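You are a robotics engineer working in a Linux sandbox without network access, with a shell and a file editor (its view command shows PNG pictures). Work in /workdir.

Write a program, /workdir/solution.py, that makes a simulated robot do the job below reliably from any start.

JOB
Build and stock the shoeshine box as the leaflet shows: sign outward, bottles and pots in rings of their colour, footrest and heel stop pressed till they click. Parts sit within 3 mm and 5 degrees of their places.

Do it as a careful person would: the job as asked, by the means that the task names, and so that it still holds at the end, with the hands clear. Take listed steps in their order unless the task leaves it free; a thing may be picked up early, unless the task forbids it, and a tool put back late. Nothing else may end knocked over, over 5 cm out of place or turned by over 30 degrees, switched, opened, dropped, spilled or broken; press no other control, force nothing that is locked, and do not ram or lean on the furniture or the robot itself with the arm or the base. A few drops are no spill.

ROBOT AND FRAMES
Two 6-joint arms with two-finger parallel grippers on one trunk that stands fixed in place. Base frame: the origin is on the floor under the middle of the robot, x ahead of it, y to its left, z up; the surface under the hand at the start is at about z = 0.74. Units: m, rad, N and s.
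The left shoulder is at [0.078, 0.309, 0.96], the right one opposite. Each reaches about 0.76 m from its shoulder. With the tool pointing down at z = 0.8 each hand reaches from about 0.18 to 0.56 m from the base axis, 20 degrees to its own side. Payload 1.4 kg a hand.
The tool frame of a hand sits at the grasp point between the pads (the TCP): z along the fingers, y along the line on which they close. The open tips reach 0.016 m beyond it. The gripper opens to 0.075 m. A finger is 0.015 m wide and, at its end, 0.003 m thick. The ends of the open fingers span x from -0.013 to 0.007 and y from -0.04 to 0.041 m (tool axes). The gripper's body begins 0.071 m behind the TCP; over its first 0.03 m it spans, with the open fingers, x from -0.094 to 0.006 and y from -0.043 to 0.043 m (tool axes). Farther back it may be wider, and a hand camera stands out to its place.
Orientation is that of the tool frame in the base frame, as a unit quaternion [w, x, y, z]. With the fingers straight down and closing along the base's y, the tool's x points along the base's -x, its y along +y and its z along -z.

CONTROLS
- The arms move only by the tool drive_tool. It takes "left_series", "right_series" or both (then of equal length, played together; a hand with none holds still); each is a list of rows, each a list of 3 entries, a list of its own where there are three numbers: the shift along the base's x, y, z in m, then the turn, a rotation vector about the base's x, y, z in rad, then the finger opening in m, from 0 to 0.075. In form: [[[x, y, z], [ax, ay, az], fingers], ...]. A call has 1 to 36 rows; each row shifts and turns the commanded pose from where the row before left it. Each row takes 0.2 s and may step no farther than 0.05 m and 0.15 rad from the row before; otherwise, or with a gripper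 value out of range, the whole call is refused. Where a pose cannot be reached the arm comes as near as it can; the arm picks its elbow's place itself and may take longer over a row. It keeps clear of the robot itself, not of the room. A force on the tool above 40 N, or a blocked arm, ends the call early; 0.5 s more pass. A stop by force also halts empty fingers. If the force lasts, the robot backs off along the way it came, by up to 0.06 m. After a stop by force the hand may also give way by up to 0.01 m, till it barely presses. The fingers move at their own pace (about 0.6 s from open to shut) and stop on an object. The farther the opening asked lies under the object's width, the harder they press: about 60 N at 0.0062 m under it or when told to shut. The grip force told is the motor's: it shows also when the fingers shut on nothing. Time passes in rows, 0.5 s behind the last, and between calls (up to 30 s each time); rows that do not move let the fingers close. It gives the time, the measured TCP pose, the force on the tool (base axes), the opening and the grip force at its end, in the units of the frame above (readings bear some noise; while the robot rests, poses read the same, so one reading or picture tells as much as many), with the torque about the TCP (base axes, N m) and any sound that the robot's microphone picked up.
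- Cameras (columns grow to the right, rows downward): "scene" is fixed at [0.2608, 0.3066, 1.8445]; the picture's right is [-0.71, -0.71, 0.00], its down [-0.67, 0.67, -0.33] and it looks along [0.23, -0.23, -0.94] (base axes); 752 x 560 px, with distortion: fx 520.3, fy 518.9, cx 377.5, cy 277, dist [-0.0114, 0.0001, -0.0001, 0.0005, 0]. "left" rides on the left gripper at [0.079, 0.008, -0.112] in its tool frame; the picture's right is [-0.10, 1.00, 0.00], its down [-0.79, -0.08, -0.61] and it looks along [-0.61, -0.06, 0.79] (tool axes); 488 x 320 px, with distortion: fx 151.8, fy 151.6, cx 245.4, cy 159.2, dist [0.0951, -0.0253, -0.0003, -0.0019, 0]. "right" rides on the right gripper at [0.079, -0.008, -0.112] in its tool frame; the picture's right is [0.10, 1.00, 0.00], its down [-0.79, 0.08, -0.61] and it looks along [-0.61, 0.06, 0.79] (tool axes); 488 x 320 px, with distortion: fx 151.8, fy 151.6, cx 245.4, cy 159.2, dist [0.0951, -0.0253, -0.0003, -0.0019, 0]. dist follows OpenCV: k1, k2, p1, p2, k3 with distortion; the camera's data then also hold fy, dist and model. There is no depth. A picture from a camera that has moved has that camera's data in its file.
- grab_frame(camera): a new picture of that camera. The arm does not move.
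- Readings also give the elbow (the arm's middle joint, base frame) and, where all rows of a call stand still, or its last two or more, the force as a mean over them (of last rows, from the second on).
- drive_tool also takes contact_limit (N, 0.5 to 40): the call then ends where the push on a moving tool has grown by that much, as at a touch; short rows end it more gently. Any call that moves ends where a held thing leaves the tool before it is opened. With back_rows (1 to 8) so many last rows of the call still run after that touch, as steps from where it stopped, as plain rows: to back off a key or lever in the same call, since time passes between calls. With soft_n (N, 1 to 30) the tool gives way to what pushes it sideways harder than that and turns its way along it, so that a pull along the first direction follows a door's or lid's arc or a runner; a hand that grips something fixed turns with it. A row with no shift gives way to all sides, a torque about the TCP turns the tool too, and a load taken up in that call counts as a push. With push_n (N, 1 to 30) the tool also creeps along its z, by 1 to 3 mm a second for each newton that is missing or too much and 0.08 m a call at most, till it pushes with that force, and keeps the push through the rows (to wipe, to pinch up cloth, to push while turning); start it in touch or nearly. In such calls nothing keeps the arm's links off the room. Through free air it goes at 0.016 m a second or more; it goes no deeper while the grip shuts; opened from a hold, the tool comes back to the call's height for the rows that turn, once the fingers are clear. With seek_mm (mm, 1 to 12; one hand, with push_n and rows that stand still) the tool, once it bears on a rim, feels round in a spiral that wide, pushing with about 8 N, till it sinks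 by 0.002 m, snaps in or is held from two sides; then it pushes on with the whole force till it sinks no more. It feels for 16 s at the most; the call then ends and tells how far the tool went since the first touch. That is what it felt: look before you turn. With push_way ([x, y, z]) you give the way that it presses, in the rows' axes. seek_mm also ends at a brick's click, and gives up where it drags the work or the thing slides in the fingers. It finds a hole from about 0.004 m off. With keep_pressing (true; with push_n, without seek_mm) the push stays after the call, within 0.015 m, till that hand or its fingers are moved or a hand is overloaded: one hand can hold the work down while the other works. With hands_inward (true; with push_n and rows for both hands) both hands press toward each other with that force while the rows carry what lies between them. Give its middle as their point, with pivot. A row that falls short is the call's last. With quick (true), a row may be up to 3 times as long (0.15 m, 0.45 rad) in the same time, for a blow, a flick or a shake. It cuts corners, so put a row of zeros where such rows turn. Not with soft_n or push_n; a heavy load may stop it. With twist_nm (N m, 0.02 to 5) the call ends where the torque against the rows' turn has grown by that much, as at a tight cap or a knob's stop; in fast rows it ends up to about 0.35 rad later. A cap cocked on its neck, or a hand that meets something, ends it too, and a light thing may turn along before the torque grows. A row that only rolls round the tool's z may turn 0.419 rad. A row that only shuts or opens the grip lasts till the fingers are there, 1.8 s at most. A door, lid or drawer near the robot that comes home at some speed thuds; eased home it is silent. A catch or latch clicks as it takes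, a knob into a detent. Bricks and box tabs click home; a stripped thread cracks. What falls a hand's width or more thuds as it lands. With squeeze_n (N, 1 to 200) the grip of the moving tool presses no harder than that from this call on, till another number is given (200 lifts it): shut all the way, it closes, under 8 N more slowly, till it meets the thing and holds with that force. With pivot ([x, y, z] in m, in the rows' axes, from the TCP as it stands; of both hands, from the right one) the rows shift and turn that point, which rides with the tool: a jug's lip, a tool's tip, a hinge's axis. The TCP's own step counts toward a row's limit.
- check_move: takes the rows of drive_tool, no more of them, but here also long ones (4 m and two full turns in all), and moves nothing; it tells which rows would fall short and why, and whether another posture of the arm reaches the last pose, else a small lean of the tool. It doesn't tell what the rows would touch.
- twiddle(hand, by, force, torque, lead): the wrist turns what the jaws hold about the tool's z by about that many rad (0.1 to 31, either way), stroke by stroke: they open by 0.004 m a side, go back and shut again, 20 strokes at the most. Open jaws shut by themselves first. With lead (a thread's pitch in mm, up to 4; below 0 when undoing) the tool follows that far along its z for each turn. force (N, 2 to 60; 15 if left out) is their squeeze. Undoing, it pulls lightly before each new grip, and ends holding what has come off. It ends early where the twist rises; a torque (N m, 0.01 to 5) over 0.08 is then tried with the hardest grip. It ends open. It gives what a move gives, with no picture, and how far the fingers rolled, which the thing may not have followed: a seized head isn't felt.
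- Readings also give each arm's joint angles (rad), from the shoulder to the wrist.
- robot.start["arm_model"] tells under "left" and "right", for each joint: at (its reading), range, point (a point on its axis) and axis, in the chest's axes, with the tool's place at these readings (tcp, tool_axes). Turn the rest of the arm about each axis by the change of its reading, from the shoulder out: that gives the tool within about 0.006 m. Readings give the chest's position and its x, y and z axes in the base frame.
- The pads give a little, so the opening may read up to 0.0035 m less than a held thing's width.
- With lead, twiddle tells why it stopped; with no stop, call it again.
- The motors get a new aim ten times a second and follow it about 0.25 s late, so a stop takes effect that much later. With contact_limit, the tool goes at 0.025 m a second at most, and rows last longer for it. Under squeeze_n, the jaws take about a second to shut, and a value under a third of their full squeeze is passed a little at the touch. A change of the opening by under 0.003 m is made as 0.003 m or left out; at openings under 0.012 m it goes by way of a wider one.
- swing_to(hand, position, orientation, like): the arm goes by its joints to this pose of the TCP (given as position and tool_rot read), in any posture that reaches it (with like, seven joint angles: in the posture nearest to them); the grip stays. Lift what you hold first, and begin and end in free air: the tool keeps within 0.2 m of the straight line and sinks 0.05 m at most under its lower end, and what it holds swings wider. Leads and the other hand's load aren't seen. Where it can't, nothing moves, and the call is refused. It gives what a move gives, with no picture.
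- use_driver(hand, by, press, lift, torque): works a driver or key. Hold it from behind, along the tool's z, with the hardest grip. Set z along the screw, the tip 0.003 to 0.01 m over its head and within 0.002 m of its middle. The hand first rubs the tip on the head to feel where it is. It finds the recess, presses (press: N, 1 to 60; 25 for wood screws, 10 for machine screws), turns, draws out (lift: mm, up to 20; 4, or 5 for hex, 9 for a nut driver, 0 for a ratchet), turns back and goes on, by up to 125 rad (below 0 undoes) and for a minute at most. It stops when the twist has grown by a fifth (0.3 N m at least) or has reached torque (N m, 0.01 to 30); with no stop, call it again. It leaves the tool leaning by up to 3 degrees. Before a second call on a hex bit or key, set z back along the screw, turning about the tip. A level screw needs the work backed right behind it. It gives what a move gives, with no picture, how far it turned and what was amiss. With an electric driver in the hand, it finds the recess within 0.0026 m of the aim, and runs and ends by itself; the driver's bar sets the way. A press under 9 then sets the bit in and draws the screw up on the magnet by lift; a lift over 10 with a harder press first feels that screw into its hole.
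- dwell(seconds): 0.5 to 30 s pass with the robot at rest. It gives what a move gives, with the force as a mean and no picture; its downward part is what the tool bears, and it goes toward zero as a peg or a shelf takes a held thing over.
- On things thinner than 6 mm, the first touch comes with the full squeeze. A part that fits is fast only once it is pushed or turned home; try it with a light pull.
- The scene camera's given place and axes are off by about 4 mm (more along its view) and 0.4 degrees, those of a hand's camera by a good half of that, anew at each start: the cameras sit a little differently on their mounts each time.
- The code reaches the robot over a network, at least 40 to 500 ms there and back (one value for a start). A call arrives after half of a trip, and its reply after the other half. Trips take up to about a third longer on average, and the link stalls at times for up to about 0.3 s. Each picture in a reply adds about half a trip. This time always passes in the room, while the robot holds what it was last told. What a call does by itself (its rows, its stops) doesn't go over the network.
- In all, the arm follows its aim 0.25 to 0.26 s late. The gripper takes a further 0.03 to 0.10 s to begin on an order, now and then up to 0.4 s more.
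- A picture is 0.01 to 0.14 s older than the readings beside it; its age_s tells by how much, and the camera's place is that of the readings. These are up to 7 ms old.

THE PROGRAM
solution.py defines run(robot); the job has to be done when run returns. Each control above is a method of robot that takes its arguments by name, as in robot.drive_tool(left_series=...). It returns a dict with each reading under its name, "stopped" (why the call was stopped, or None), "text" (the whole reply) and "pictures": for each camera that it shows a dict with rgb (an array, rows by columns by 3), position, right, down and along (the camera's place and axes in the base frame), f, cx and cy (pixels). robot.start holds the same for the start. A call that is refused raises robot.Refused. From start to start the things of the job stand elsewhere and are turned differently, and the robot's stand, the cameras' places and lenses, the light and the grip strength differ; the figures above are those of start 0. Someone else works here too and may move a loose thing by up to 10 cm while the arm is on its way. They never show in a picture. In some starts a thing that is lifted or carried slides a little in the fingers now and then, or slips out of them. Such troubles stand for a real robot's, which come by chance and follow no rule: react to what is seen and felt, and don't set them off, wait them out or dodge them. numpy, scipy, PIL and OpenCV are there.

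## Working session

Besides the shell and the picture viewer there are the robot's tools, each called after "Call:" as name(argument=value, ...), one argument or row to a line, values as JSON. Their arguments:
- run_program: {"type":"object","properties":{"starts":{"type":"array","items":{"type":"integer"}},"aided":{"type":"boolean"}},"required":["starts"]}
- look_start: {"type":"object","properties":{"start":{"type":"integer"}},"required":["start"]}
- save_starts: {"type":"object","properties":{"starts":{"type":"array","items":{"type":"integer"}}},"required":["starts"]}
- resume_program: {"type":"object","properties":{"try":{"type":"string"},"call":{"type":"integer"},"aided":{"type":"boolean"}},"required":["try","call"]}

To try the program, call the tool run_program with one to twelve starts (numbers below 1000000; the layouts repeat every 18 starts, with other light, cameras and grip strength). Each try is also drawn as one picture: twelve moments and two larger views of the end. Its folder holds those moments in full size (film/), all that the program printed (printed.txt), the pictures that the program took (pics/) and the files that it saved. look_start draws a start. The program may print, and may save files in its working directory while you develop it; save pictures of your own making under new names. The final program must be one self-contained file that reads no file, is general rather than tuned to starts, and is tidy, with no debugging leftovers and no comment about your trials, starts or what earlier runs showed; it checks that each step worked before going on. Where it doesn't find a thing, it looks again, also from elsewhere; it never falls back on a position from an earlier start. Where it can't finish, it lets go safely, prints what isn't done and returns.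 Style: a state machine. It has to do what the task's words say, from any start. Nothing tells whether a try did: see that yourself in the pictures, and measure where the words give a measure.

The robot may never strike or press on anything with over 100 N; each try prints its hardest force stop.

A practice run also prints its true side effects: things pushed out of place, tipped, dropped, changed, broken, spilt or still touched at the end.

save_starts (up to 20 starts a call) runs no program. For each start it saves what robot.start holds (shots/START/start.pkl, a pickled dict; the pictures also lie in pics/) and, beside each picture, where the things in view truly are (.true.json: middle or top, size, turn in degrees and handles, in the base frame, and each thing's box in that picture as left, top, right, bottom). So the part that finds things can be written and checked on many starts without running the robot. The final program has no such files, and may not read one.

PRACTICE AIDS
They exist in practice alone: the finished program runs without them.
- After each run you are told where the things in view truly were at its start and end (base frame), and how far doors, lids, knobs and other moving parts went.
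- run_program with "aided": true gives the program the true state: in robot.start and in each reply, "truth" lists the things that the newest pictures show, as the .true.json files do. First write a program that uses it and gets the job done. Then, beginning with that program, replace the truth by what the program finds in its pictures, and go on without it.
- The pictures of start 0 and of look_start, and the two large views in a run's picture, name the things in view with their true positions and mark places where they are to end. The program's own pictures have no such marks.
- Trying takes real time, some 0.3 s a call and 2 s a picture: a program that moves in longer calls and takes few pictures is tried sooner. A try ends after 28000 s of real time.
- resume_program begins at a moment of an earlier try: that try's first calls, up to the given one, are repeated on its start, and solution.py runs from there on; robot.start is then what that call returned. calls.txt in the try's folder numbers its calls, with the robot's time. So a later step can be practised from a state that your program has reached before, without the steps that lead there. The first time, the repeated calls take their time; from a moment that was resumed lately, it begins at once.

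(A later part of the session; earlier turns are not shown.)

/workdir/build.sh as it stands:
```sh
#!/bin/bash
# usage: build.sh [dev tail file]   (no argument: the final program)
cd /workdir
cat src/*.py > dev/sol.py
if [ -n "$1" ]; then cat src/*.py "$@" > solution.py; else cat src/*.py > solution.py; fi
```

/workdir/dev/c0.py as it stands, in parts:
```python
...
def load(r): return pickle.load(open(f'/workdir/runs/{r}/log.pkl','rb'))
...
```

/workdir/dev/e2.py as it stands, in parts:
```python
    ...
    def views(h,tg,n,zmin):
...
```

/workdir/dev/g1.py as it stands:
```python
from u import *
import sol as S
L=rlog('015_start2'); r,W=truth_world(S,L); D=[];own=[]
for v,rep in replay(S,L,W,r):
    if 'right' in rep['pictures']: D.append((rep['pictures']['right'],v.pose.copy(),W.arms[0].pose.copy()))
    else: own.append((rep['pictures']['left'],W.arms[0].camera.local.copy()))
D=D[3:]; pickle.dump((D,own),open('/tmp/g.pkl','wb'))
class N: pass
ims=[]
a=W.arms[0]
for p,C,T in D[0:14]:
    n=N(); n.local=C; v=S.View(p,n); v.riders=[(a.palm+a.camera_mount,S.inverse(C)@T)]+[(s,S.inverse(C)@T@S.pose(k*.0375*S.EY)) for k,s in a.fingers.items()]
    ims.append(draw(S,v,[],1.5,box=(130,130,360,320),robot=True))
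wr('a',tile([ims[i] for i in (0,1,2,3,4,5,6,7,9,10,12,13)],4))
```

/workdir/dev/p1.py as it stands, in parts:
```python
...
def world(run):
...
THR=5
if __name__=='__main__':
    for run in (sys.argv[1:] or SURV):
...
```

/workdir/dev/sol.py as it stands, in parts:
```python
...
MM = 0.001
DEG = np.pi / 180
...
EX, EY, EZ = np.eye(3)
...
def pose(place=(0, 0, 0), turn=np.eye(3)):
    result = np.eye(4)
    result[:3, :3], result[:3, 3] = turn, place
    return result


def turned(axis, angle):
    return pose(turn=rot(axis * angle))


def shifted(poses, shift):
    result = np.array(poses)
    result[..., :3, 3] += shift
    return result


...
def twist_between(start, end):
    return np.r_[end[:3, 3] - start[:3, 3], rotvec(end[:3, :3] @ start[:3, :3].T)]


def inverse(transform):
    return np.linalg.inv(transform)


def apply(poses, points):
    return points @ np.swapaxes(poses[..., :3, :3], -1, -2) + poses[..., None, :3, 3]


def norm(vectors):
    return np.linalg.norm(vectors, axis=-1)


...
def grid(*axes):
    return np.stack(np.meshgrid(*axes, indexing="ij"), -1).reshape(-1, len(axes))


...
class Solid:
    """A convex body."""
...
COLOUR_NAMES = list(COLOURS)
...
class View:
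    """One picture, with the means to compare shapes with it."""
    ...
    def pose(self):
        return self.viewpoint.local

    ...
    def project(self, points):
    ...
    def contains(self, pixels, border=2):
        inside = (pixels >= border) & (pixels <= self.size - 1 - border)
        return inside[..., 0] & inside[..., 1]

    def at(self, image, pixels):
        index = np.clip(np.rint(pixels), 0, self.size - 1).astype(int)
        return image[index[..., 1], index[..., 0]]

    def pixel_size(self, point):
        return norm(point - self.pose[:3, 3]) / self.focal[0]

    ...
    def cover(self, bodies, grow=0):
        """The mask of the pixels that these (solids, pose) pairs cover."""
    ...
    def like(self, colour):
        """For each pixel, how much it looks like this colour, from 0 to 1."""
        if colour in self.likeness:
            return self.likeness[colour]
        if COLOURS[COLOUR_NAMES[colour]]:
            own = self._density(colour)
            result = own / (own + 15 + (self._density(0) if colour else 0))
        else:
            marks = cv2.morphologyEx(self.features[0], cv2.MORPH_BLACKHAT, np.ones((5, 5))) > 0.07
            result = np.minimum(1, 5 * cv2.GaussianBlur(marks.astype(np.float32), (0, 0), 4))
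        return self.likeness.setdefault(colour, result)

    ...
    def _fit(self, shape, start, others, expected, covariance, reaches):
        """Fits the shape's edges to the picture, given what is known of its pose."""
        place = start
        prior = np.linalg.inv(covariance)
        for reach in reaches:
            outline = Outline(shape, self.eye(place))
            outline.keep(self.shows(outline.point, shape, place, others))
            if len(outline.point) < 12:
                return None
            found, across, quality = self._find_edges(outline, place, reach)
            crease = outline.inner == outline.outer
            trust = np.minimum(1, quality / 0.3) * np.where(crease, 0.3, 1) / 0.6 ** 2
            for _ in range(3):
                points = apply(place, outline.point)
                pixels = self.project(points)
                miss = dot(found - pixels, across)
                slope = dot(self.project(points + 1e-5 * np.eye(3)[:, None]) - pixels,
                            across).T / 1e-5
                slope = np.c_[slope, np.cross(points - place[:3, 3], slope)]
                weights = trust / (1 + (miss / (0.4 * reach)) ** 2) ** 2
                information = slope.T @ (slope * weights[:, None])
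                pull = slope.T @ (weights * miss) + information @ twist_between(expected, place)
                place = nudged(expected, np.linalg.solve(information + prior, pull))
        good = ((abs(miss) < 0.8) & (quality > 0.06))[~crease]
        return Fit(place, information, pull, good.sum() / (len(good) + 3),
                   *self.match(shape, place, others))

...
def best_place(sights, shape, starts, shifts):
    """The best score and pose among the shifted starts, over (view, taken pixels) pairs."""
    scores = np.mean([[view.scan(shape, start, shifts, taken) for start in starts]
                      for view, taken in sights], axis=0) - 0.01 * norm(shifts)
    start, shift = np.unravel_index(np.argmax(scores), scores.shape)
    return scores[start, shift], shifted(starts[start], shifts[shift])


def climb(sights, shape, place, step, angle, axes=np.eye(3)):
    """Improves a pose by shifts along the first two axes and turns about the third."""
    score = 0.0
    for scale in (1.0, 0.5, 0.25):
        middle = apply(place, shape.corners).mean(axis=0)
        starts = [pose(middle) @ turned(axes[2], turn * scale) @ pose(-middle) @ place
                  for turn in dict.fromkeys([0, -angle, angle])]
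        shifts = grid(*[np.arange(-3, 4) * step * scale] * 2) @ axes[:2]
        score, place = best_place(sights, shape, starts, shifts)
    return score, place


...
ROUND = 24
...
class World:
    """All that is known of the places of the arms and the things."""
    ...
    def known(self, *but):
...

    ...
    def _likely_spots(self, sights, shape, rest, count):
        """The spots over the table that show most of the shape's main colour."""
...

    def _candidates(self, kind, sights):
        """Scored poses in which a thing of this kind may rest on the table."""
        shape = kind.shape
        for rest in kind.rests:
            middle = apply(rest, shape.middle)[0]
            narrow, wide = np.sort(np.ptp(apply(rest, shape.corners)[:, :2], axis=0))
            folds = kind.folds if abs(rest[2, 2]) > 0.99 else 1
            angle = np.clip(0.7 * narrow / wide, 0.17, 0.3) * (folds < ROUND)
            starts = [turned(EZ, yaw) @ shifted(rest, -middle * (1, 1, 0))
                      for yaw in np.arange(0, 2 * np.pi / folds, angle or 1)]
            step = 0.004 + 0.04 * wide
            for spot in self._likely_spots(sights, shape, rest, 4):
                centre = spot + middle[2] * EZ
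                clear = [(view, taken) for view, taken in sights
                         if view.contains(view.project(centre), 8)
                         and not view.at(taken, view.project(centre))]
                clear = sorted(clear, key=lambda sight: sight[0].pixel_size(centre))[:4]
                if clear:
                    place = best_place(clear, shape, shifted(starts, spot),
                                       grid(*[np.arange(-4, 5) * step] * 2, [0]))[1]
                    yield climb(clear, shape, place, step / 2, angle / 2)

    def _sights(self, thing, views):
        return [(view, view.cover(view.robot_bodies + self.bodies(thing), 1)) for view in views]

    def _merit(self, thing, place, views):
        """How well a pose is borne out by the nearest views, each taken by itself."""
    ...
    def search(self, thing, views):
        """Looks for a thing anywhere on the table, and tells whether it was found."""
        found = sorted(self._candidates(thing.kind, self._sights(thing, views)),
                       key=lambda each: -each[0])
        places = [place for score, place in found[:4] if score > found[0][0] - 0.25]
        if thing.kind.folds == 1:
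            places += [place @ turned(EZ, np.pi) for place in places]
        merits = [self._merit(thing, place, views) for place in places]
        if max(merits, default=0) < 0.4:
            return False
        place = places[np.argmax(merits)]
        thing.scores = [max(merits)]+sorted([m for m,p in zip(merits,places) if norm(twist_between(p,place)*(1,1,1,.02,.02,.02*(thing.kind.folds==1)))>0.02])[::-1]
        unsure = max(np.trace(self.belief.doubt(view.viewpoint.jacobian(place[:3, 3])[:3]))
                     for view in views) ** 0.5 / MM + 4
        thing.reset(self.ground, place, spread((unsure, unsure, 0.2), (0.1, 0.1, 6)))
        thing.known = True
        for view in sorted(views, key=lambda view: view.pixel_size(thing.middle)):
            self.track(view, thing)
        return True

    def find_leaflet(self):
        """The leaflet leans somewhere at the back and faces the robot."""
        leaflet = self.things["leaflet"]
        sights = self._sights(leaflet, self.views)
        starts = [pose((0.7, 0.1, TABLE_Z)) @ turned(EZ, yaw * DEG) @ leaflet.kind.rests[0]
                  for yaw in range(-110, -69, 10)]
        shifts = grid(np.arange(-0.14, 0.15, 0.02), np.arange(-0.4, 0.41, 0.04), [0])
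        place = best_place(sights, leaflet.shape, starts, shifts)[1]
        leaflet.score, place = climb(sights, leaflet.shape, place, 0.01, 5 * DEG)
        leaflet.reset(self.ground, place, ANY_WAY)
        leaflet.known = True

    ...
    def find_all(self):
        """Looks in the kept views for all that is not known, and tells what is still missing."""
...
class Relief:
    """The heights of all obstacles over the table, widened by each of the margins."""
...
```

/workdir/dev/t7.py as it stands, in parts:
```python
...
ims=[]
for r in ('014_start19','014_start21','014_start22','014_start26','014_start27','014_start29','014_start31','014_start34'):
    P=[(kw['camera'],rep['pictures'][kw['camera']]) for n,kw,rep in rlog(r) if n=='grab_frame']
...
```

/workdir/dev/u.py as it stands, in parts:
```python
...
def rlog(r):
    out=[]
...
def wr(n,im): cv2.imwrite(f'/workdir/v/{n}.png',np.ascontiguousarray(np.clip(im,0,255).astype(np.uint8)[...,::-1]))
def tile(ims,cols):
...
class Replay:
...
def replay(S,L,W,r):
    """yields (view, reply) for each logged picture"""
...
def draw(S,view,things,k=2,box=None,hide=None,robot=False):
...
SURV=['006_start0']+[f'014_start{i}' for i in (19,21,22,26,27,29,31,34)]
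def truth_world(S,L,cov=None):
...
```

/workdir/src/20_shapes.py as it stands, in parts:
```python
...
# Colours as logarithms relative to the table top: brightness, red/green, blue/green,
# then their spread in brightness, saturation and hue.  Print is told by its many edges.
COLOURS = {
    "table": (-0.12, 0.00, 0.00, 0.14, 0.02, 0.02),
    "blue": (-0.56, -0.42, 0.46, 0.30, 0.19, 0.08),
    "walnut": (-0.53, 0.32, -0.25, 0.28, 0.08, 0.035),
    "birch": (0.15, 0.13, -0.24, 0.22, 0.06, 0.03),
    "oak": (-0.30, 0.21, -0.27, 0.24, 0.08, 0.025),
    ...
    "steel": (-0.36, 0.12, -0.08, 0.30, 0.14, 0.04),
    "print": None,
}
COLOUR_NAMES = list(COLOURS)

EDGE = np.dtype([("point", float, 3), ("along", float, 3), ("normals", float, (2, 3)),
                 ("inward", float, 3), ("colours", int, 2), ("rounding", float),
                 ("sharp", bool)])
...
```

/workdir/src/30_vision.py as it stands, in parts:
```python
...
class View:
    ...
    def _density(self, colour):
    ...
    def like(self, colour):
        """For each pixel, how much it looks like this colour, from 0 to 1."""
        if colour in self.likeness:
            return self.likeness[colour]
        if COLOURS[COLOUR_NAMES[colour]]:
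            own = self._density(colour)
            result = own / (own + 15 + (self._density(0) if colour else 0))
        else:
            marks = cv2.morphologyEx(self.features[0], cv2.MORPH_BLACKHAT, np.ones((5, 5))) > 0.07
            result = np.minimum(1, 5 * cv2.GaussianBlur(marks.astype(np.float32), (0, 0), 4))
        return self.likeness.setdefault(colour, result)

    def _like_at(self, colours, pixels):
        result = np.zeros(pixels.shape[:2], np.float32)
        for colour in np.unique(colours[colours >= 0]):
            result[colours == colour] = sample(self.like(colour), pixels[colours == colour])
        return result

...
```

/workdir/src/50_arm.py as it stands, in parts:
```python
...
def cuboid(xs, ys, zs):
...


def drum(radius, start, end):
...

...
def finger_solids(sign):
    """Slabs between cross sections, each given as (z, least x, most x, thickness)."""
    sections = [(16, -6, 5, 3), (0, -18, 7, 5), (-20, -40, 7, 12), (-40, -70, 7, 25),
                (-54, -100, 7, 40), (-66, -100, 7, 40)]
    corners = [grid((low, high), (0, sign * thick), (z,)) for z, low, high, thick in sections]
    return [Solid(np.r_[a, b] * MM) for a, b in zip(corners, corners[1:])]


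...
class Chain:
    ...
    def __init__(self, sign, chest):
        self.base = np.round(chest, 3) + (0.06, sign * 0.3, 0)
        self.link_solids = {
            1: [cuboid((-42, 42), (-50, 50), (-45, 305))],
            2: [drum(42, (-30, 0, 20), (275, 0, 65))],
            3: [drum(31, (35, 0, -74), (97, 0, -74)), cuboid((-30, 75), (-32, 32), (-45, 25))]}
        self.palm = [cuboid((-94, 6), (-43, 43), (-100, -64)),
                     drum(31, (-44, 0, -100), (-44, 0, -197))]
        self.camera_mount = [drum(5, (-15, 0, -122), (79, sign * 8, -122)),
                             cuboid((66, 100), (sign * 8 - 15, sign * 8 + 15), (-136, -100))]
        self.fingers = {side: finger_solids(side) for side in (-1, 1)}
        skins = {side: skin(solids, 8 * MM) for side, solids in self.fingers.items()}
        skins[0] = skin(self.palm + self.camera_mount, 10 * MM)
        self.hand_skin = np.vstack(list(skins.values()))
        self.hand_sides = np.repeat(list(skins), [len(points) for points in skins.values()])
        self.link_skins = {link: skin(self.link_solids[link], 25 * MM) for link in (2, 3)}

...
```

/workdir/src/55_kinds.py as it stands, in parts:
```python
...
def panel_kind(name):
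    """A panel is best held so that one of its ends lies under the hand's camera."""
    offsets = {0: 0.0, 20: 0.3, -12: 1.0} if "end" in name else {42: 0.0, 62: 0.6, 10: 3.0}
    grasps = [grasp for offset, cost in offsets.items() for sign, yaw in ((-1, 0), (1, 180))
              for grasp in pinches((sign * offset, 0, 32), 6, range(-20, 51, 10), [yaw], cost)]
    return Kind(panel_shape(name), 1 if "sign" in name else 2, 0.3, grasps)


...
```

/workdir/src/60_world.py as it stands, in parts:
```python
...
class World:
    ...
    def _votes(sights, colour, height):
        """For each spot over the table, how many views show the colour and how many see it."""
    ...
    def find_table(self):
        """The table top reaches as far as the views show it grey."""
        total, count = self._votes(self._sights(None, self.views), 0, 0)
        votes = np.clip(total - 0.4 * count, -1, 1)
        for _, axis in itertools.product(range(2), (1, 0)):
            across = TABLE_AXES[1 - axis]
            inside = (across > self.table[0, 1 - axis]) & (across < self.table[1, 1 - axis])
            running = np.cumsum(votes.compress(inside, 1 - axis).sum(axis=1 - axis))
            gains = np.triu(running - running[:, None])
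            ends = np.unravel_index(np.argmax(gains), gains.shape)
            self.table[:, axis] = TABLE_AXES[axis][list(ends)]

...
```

View /workdir/v/a.png

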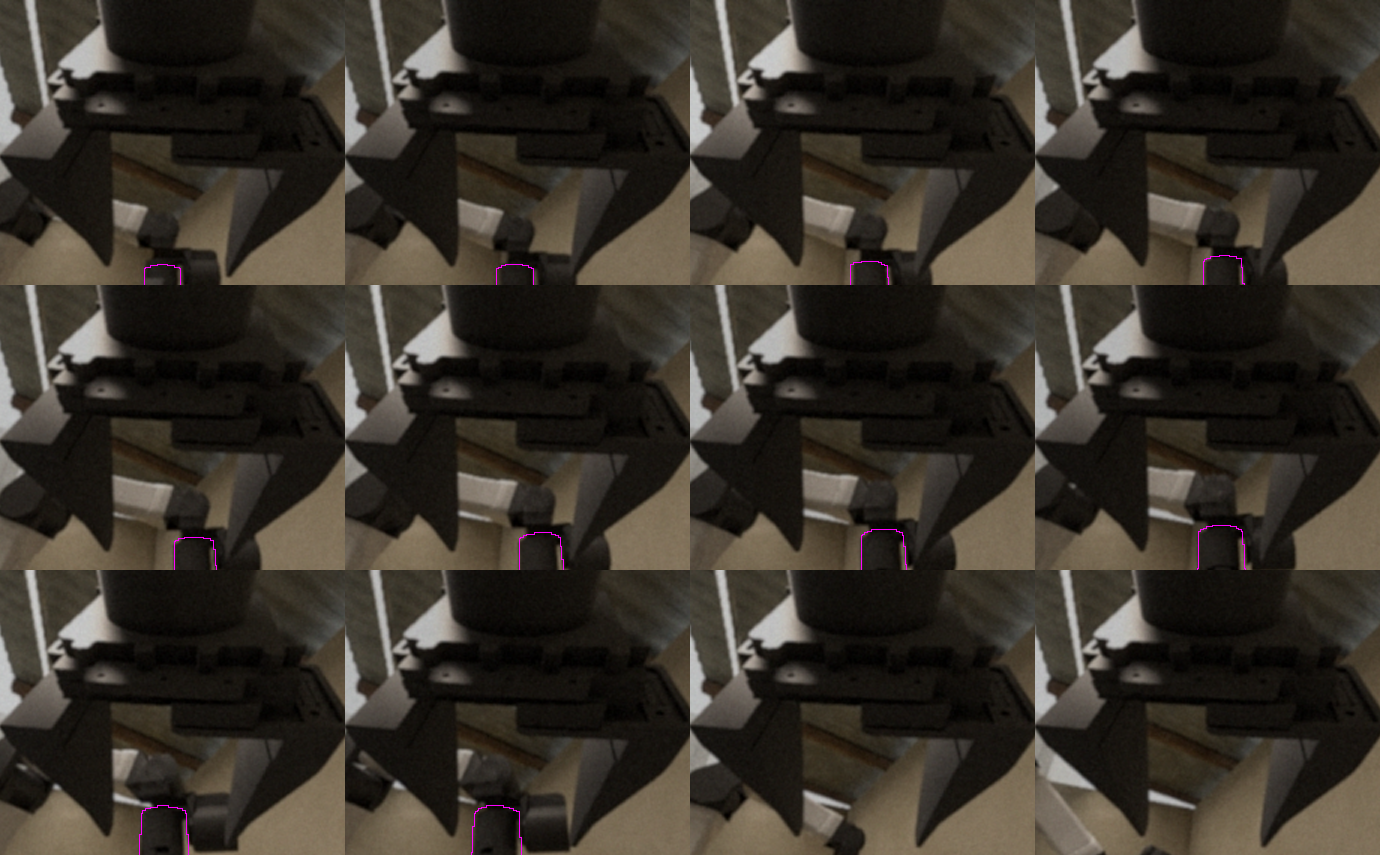

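```bash
cd /workdir/dev; sed -i 's/box=(130,130,360,320)/box=(140,0,340,135)/; s/\[\],1.5,/[],1.8,/; s/v=S.View(p,n);/v=S.View(p,n); v.rgb=np.clip(v.rgb*2,0,255);/' g1.py; python3 g1.py
```

```text
(no output)
```

View /workdir/v/a.png

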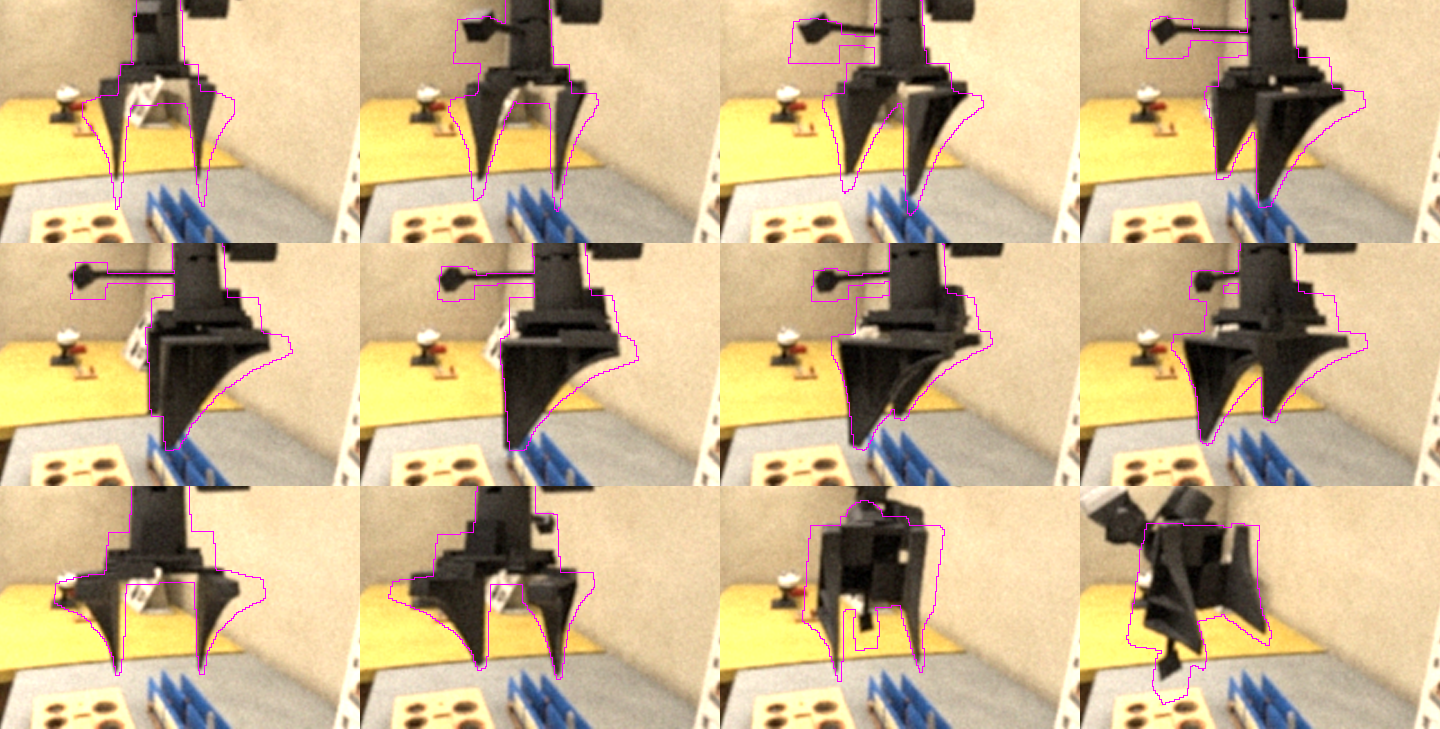

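```bash
cd /workdir/dev; cat > g2.py <<'EOF'
from u import *
import sol as S
D,own=pickle.load(open('/tmp/g.pkl','rb'))
class N: pass
xs,ys,zs=np.arange(-110,110,1.5),np.arange(-84,84.1,1.5),np.arange(-150,25,2.0)
X=S.grid(xs,ys,zs)*1e-3; out=np.zeros(len(X))
def carve(p,C,thr):
    n=N(); n.local=C; v=S.View(p,n); g=cv2.resize(cv2.GaussianBlur(v.rgb.max(2),(0,0),.5),None,fx=4,fy=4,interpolation=cv2.INTER_CUBIC); u=v.project(X); i=np.clip(np.rint((u+.5)*4-.5),0,v.size*4-1).astype(int)
    return v.contains(u)&(g[i[:,1],i[:,0]]>thr)&((X-C[:3,3])@C[:3,2]>0.03)
for p,C,T in D: out+=carve(p,S.inverse(T)@C,62)
out+=2*(carve(*own[1],100)|carve(*own[8],100))
M=(out<2).reshape(len(xs),len(ys),len(zs))
for z in (16,12,8,0,-10,-20,-30,-40,-50,-56,-62,-68,-74,-80,-86,-92,-100,-106,-112,-120,-128,-134):
    m=M[:,:,int((z+150)/2)]; o=f'{z:4d} '
    if z>-70:
        for sg in(-1,1):
            k=m*(ys*sg>20); 
            if k.any():
                o+='x %.0f..%.0f '%tuple(xs[k.any(1)][[0,-1]])+' '.join('%d:%.0f-%.0f'%(x,*np.sort(abs(ys[k[int((x+110)/1.5)]]))[[0,-1]]) for x in(0,-15,-35,-60,-85) if k[int((x+110)/1.5)].any())+'  ||  '
    else:
        for k in(m*(xs<25)[:,None],m*(xs>62)[:,None]):
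            if k.any(): o+='x %.0f..%.0f y %.0f..%.0f | '%(*xs[k.any(1)][[0,-1]],*ys[k.any(0)][[0,-1]])
    print(o)
EOF
python3 g2.py
```

```text
  16 
  12 
   8 
   0 x -8..-2   ||  
 -10 x -20..-4 -15:42-42  ||  x -20..2 0:42-42 -15:39-40  ||  
 -20 x -32..-2 -15:42-45  ||  x -32..2 0:42-44 -15:38-46  ||  
 -30 x -42..-2 -15:42-50 -35:44-48  ||  x -42..2 0:40-46 -15:36-50 -35:40-50  ||  
 -40 x -54..6 0:45-45 -15:42-54 -35:40-52  ||  x -56..2 0:40-51 -15:38-54 -35:36-54  ||  
 -50 x -82..2 0:45-50 -15:42-58 -35:40-57 -60:38-56  ||  x -74..4 0:40-54 -15:38-57 -35:36-60 -60:42-57  ||  
 -56 x -90..4 0:45-52 -15:42-62 -35:42-60 -60:38-60 -85:44-56  ||  x -94..4 0:44-57 -15:39-60 -35:36-63 -60:42-60 -85:48-58  ||  
 -62 x -95..2 0:51-56 -15:40-58 -35:36-58 -60:38-64 -85:44-60  ||  x -95..6 0:42-60 -15:40-62 -35:38-63 -60:42-63 -85:45-60  ||  
 -68 x -98..-17 -35:38-56 -60:33-60 -85:32-63  ||  x -62..6 0:40-62 -15:21-62 -35:24-62 -60:45-46  ||  
 -74 x -86..6 y -51..50 | 
 -80 x -92..1 y -44..45 | 
 -86 x -92..4 y -40..39 | 
 -92 x -92..-12 y -36..30 | 
-100 x -92..-14 y -32..30 | 
-106 x -92..-14 y -32..30 | 
-112 x -72..-14 y -32..30 | 
-120 x -68..-12 y -32..27 | x 79..90 y 0..16 | 
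-128 x -68..14 y -28..26 | x 66..98 y -8..21 | 
-134 x -68..-12 y -28..26 | x 84..96 y 0..16 | 
```

```bash
cd /workdir; python3 - <<'EOF'
p='/workdir/src/50_arm.py'; s=open(p).read()
old=s[s.index('    """Slabs between cross'):s.index("    return [Solid(np.r_[a, b] * MM)")]
new='''    """Slabs between cross sections, each given as (z, least x, thickness)."""
    sections = [(16, -6, 3), (0, -16, 4.5), (-20, -34, 10), (-40, -57, 18), (-56, -95, 25),
                (-68, -97, 26)]
    corners = [np.array([(x, 0, z), (x, sign * thick, z), (-6, sign * thick, z),
                         (6, sign * 0.8 * thick, z), (6, 0, z)]) for z, x, thick in sections]
'''
s=s.replace(old,new)
old=s[s.index("        self.palm = ["):s.index("        self.fingers = {")]
new='''        self.palm = [cuboid((-93, 6), (-51, 51), (-78, -67)),
                     cuboid((-93, 0), (-40, 40), (-106, -78)),
                     drum(32, (-44, 0, -100), (-44, 0, -197))]
        self.camera_mount = [drum(5, (-15, 0, -128), (79, sign * 8, -128)),
                             drum(18, (83, sign * 8 - 15, -127), (83, sign * 8 + 15, -127))]
'''
s=s.replace(old,new); open(p,'w').write(s)
p='/workdir/src/55_kinds.py'; s=open(p).read()
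s=s.replace("{0: 0.0, 20: 0.3, -12: 1.0}","{0: 0.0, 20: 0.3, -18: 1.0}"); open(p,'w').write(s)
EOF
./build.sh; cd dev; export OMP_NUM_THREADS=1 OPENBLAS_NUM_THREADS=1; (python3 p1.py 006_start0 014_start{19,21,22,26} > /tmp/d0 2>&1 & python3 p1.py 014_start{27,29,31,34} >/tmp/d1 2>&1; wait); cat /tmp/d0 /tmp/d1
```

```text
t0 [0.45 0.08] lonl L-20 3+2|end2 L-0 0+0 L50 2+2|foot L-0 6+2|heep R85 4+0 R55 2+0 2s
19 [0.39 0.06] end2 L50 6+2|heep R90 4+0 R55 2+0 1s
21 [0.44 0.06] end2 L50 4+2|pil2 R70 6+1|heep R80 3+0 R55 2+0 1s
22 [0.49 0.08] lonl L40 4+2|end1 L-0 2+4|end2 L50 4+2 1s
26 [0.45 0.07] whie NONE [inf inf] [0. 0.]|heep R-60 4+0 L55 2+0 1s
27 [0.46 0.08] end1 L-0 0+0 L50 2+1 2s
29 [0.53 0.04] lonl NONE [inf inf] [inf  1.]|end1 L10 0+0 L50 2+2|end2 L50 3+2|heep R70 3+0 R55 2+0 2s
31 [0.46 0.02] lonl NONE [inf inf] [0. 0.]|end1 L10 0+0 R-0 1+3|blat NONE [inf inf] [0. 0.]|heep NONE [inf inf] [0. 0.] 2s
34 [ 0.43 -0.02] end1 L-0 0+0 L50 2+2|heep R-60 14+0 R55 2+1 2s
```

```bash
cd /workdir/dev; cat > p2.py <<'EOF'
from p1 import *
W=world('014_start26'); print(W.things['white bottle'].pose)
ims=[]
for run in('014_start26','014_start34'):
    W=world(run); R=S.Relief(W); h=np.clip((R.levels[0]-0.74)/0.2,0,1)[170:560,100:800]; ims.append(cv2.applyColorMap((h**.5*255).astype(np.uint8),cv2.COLORMAP_TURBO)[::-1,::-1,::-1])
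wr('a',tile(ims,2)); print(W.things['heel stop'].pose)
EOF
python3 p2.py
```

```text
[[ 0.   -0.17  0.99  0.64]
 [ 0.    0.99  0.17 -0.2 ]
 [-1.    0.    0.    0.76]
 [ 0.    0.    0.    1.  ]]
[[-0.   -0.19 -0.98  0.26]
 [ 0.   -0.98  0.19 -0.49]
 [-1.   -0.    0.    0.75]
 [ 0.    0.    0.    1.  ]]
```

View /workdir/v/a.png

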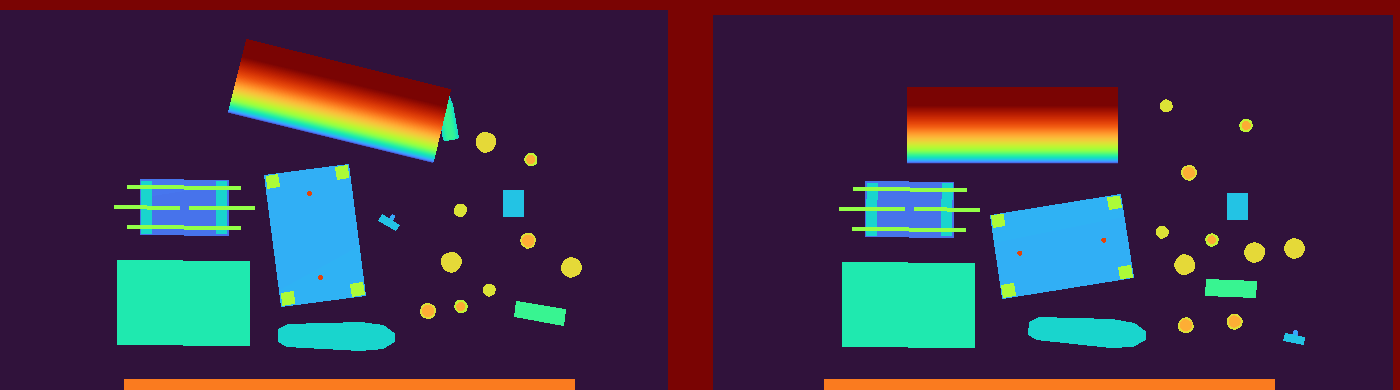

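```bash
cd /workdir; python3 - <<'EOF'
p='/workdir/src/30_vision.py'; s=open(p).read()
s=s.replace('''            result = np.minimum(1, 5 * cv2.GaussianBlur(marks.astype(np.float32), (0, 0), 4))
''','''            result = np.minimum(1 - self.like(0), 7 * cv2.GaussianBlur(marks * 1.0, (0, 0), 4))
''')
s=s.replace('''    for scale in (1.0, 0.5, 0.25):
        middle = apply(place, shape.corners).mean(axis=0)''','''    for scale in (1.0, 0.5, 0.25):
        middle = apply(place, shape.middle)[0]''')
open(p,'w').write(s)
p='/workdir/src/60_world.py'; s=open(p).read()
old=s[s.index("    def _candidates("):s.index("    def _sights(")]
new='''    def _candidates(self, kind, rest, sights):
        """Scored poses in which a thing of this kind may rest on the table."""
        shape = kind.shape
        middle = apply(rest, shape.middle)[0]
        narrow, wide = np.sort(np.ptp(apply(rest, shape.corners)[:, :2], axis=0))
        folds = kind.folds if rest[2, 2] > 0.99 else 1
        angle = np.clip(0.7 * narrow / wide, 0.17, 0.3) * (folds < ROUND)
        starts = [turned(EZ, yaw) @ shifted(rest, -middle * (1, 1, 0))
                  for yaw in np.arange(0, 2 * np.pi / folds, angle or 1)]
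        step = 0.004 + 0.04 * wide
        for spot in self._likely_spots(sights, shape, rest, 4):
            centre = spot + middle[2] * EZ
            clear = [(view, taken) for view, taken in sights
                     if view.contains(view.project(centre), 8)
                     and not view.at(taken, view.project(centre))]
            clear = sorted(clear, key=lambda sight: sight[0].pixel_size(centre))[:4]
            if not clear:
                continue
            place = best_place(clear, shape, shifted(starts, spot),
                               grid(*[np.arange(-4, 5) * step] * 2, [0]))[1]
            score, place = climb(clear, shape, place, step / 2, angle / 2)
            yield score, place
            if folds == 1:
                centre = apply(place, shape.middle)[0]
                yield score, pose(centre) @ turned(EZ, np.pi) @ pose(-centre) @ place

'''
s=s.replace(old,new)
old=s[s.index("        found = sorted(self._candidates(thing.kind"):s.index("        unsure = max(np.trace")]
new='''        sights, found = self._sights(thing, views), [(0.0, None)]
        for rank, rest in enumerate(thing.kind.rests):
            found += [(self._merit(thing, place, views) + 0.3 * score - 0.15 * bool(rank), place)
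                      for score, place in self._candidates(thing.kind, rest, sights)
                      if score > 0.25]
        merit, place = max(found, key=lambda each: each[0])
        if merit < 0.6:
            return False
        thing.scores = [merit]+sorted([m for m,p in found[1:] if norm(twist_between(p,place)*(1,1,1,.02,.02,.02*(thing.kind.folds==1)))>0.02])[::-1]
'''
s=s.replace(old,new)
s=s.replace('''        leaflet.score, place = climb(sights, leaflet.shape, place, 0.01, 5 * DEG)
''','''        for _ in range(3):
            place = climb(sights, leaflet.shape, place, 0.01, 5 * DEG)[1]
''')
open(p,'w').write(s)
EOF
./build.sh; cd dev; cat > w2.py <<'EOF'
from u import *
import sol as S
def survey(run,quiet=False):
    L=rlog(run); _,WT=truth_world(S,L); r=Replay(L); W=S.World(r); t0=time.time()
    for v,rep in replay(S,L,W,r): pass
    out=[str(W.find_all())]; t=W.things['leaflet']
    out.append('leaf %s %.0f'%((t.pose[:2,3]-WT.things['deck'].pose[:2,3]).round(3),np.degrees(np.arctan2(t.pose[1,0],t.pose[0,0]))))
    for t in W.things.values():
        if not hasattr(t,'scores'): continue
        c=[x for x in WT.known() if x.name[:6]==t.name[:6] and x.name[6:9].strip(' 12')==t.name[6:9].strip(' 12')]
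        e=min([S.norm(x.true[:3,3]-t.pose[:3,3])*1e3 for x in c],default=-1)
        sc=t.scores+[0,0]
        if t.name[:4] in('pill','daub','full','fram'): sc[1]=0; e=0
        if e>14 or sc[0]<0.9 or sc[0]-sc[1]<0.25: out.append(f"{t.name[:3]}{t.name[-1:]} {sc[0]*100:.0f}/{sc[1]*100:.0f} {e:.0f}")
    out.append('ok %.2f'%np.mean([f.good and f.gain<16 for v in W.views for f in v.fits.values() if f]))
    if not quiet: print(run[-2:],'%.0fs'%(time.time()-t0),'|'.join(out))
    return W
if __name__=='__main__':
    ims=[]
    for run in (sys.argv[2:] or SURV):
        W=survey(run); ims.append(draw(S,W.views[8],[W.things['leaflet']],1,box=(200,90,488,320)))
    wr(sys.argv[1],tile(ims,5))
EOF
export OMP_NUM_THREADS=1 OPENBLAS_NUM_THREADS=1; (python3 w2.py a 006_start0 014_start{19,21,22,26} > /tmp/d0 2>&1 & python3 w2.py b 014_start{27,29,31,34} >/tmp/d1 2>&1; wait); cat /tmp/d0 /tmp/d1
```

```text
t0 27s []|leaf [ 0.35 -0.2 ] -92|deck 116/95 6|fulk 89/0 0|heep 117/105 -1|ok 0.99
19 26s []|leaf [ 0.33 -0.28] -90|deck 107/84 3|fulk 83/0 0|heep 92/84 -1|ok 0.97
21 25s ['pillar 1', 'pillar 2']|leaf [ 0.33 -0.39] -59|deck 90/69 8|fulk 86/0 0|heep 116/104 -1|ok 0.98
22 26s []|leaf [ 0.34 -0.34] -99|deck 112/88 8|fulk 85/0 0|heep 112/102 -1|ok 0.99
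26 27s []|leaf [ 0.34 -0.34] -90|deck 106/82 9|fulk 85/0 0|heep 110/98 -1|ok 1.00
27 27s []|leaf [ 0.35 -0.23] -104|deck 112/88 6|fulk 88/0 0|heep 113/99 -1|ok 1.00
29 25s []|leaf [ 0.35 -0.26] -92|deck 111/88 7|redt 87/39 7|heep 115/104 -1|ok 0.99
31 27s []|leaf [ 0.36 -0.24] -98|fulk 75/0 0|heep 112/101 -1|ok 0.82
34 25s []|leaf [ 0.33 -0.22] -90|deck 107/82 6|fulk 85/0 0|heep 98/85 -1|ok 0.96
```

```bash
cd /workdir/dev; cat > w6.py <<'EOF'
from u import *
import sol as S
L=rlog('014_start21'); r=Replay(L); W=S.World(r); ims=[]
V=[v for v,rep in replay(S,L,W,r)]
for i in (1,2,6,7,10):
    v=V[i]; ims.append([cv2.resize(x,(290,190),interpolation=cv2.INTER_AREA)[::-1,::-1] for x in (v.rgb,np.dstack([v.like(S.COLOUR_NAMES.index('print')),v.like(0)*.6,v.cover(v.robot_bodies)*.6])*255,np.clip(np.dstack([v.features[0]*150+128,v.features[1]*900+128,v.features[2]*900+128]),0,255))])
wr('a',tile([x[k] for k in range(3) for x in ims],5))
EOF
python3 w6.py
```

```text
(no output)
```

View /workdir/v/a.png

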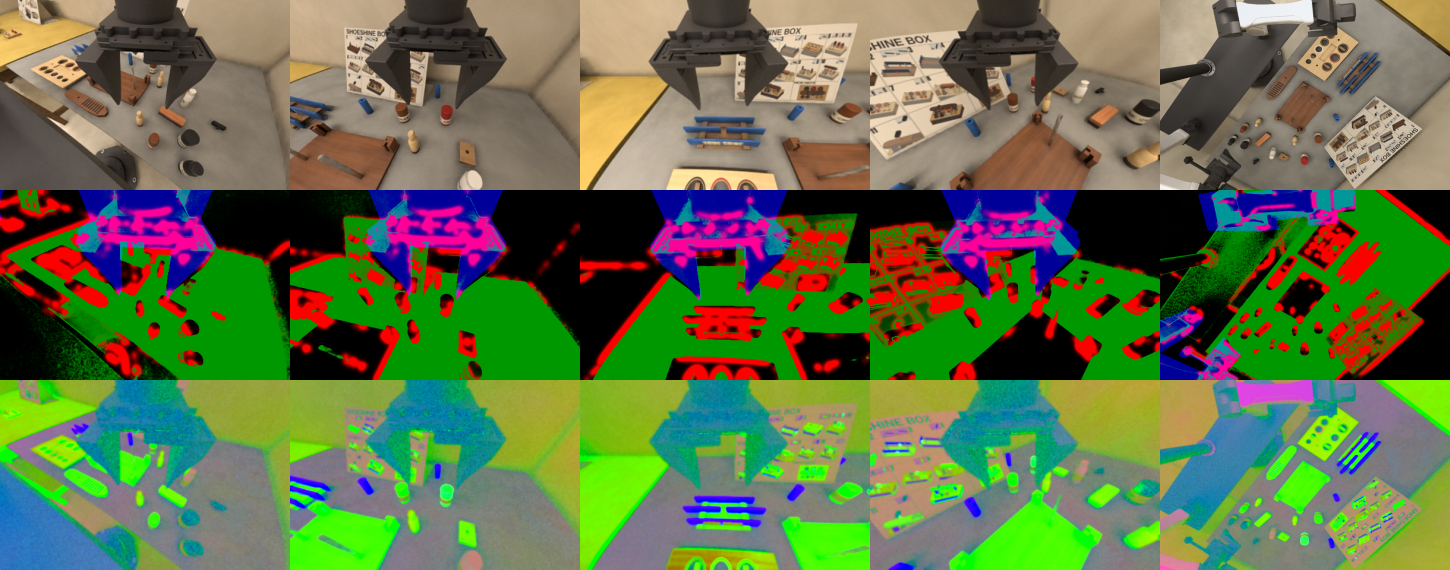

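```bash
cd /workdir; python3 - <<'EOF'
p='/workdir/src/30_vision.py'; s=open(p).read()
old=s[s.index("        if colour in self.likeness:"):s.index("    def _like_at")]
new='''        if colour in self.likeness:
            return self.likeness[colour]
        own, rival = self._density(colour), self._density(PRINT if colour == TABLE else TABLE)
        result = own / (own + rival + ANY_COLOUR)
        if colour == PRINT:
            marks = cv2.morphologyEx(self.features[0], cv2.MORPH_BLACKHAT, np.ones((5, 5))) > 0.06
            result = np.minimum(1 - self.like(TABLE), 7 * cv2.GaussianBlur(marks * 1.0, (0, 0), 4))
        return self.likeness.setdefault(colour, result)

'''
s=s.replace(old,new); open(p,'w').write(s)
p='/workdir/src/20_shapes.py'; s=open(p).read()
s=s.replace('"print": None,','"print": (0.20, 0.03, -0.06, 0.15, 0.035, 0.02),').replace("COLOUR_NAMES = list(COLOURS)\n",'''COLOUR_NAMES = list(COLOURS)
TABLE, PRINT = COLOUR_NAMES.index("table"), COLOUR_NAMES.index("print")
ANY_COLOUR = 15
''').replace("Print is told by its many edges.","Print also has many fine marks."); open(p,'w').write(s)
p='/workdir/src/60_world.py'; s=open(p).read()
s=s.replace("self._votes(self._sights(None, self.views), 0, 0)","self._votes(self._sights(None, self.views), TABLE, 0)")
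s=s.replace('''                      if score > 0.25]
        merit, place = max(found, key=lambda each: each[0])
''','''                      if score > 0.25]
            merit, place = max(found, key=lambda each: each[0])
            if merit > 0.85:
                break
''')
open(p,'w').write(s)
EOF
./build.sh; cd dev; export OMP_NUM_THREADS=1 OPENBLAS_NUM_THREADS=1; (python3 w2.py a 006_start0 014_start{19,21,22,26} > /tmp/d0 2>&1 & python3 w2.py b 014_start{27,29,31,34} >/tmp/d1 2>&1; wait); cat /tmp/d0 /tmp/d1
```

```text
t0 14s []|leaf [ 0.34 -0.19] -95|deck 116/95 6|fulk 89/0 0|heep 117/105 -1|ok 0.99
19 15s []|leaf [ 0.33 -0.27] -90|deck 107/84 3|fulk 83/0 0|heep 93/83 -1|ok 0.97
21 15s []|leaf [ 0.34 -0.25] -91|deck 90/69 8|fulk 86/0 0|heep 116/105 -1|ok 0.97
22 15s []|leaf [ 0.34 -0.35] -96|deck 112/88 8|fulk 85/0 0|heep 112/102 -1|ok 0.99
26 15s []|leaf [ 0.33 -0.34] -89|deck 106/82 9|fulk 85/0 0|heep 110/98 -1|ok 1.00
27 14s []|leaf [ 0.34 -0.24] -98|deck 112/88 6|fulk 88/0 0|heep 113/99 -1|ok 1.00
29 15s []|leaf [ 0.34 -0.25] -92|deck 111/88 7|redt 87/0 7|whie 92/67 6|heep 115/104 -1|ok 0.99
31 17s []|leaf [ 0.36 -0.23] -95|fulk 75/0 0|heep 112/101 -1|ok 0.82
34 15s []|leaf [ 0.31 -0.22] -89|deck 107/82 6|fulk 85/0 0|heep 98/86 -1|ok 0.96
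```

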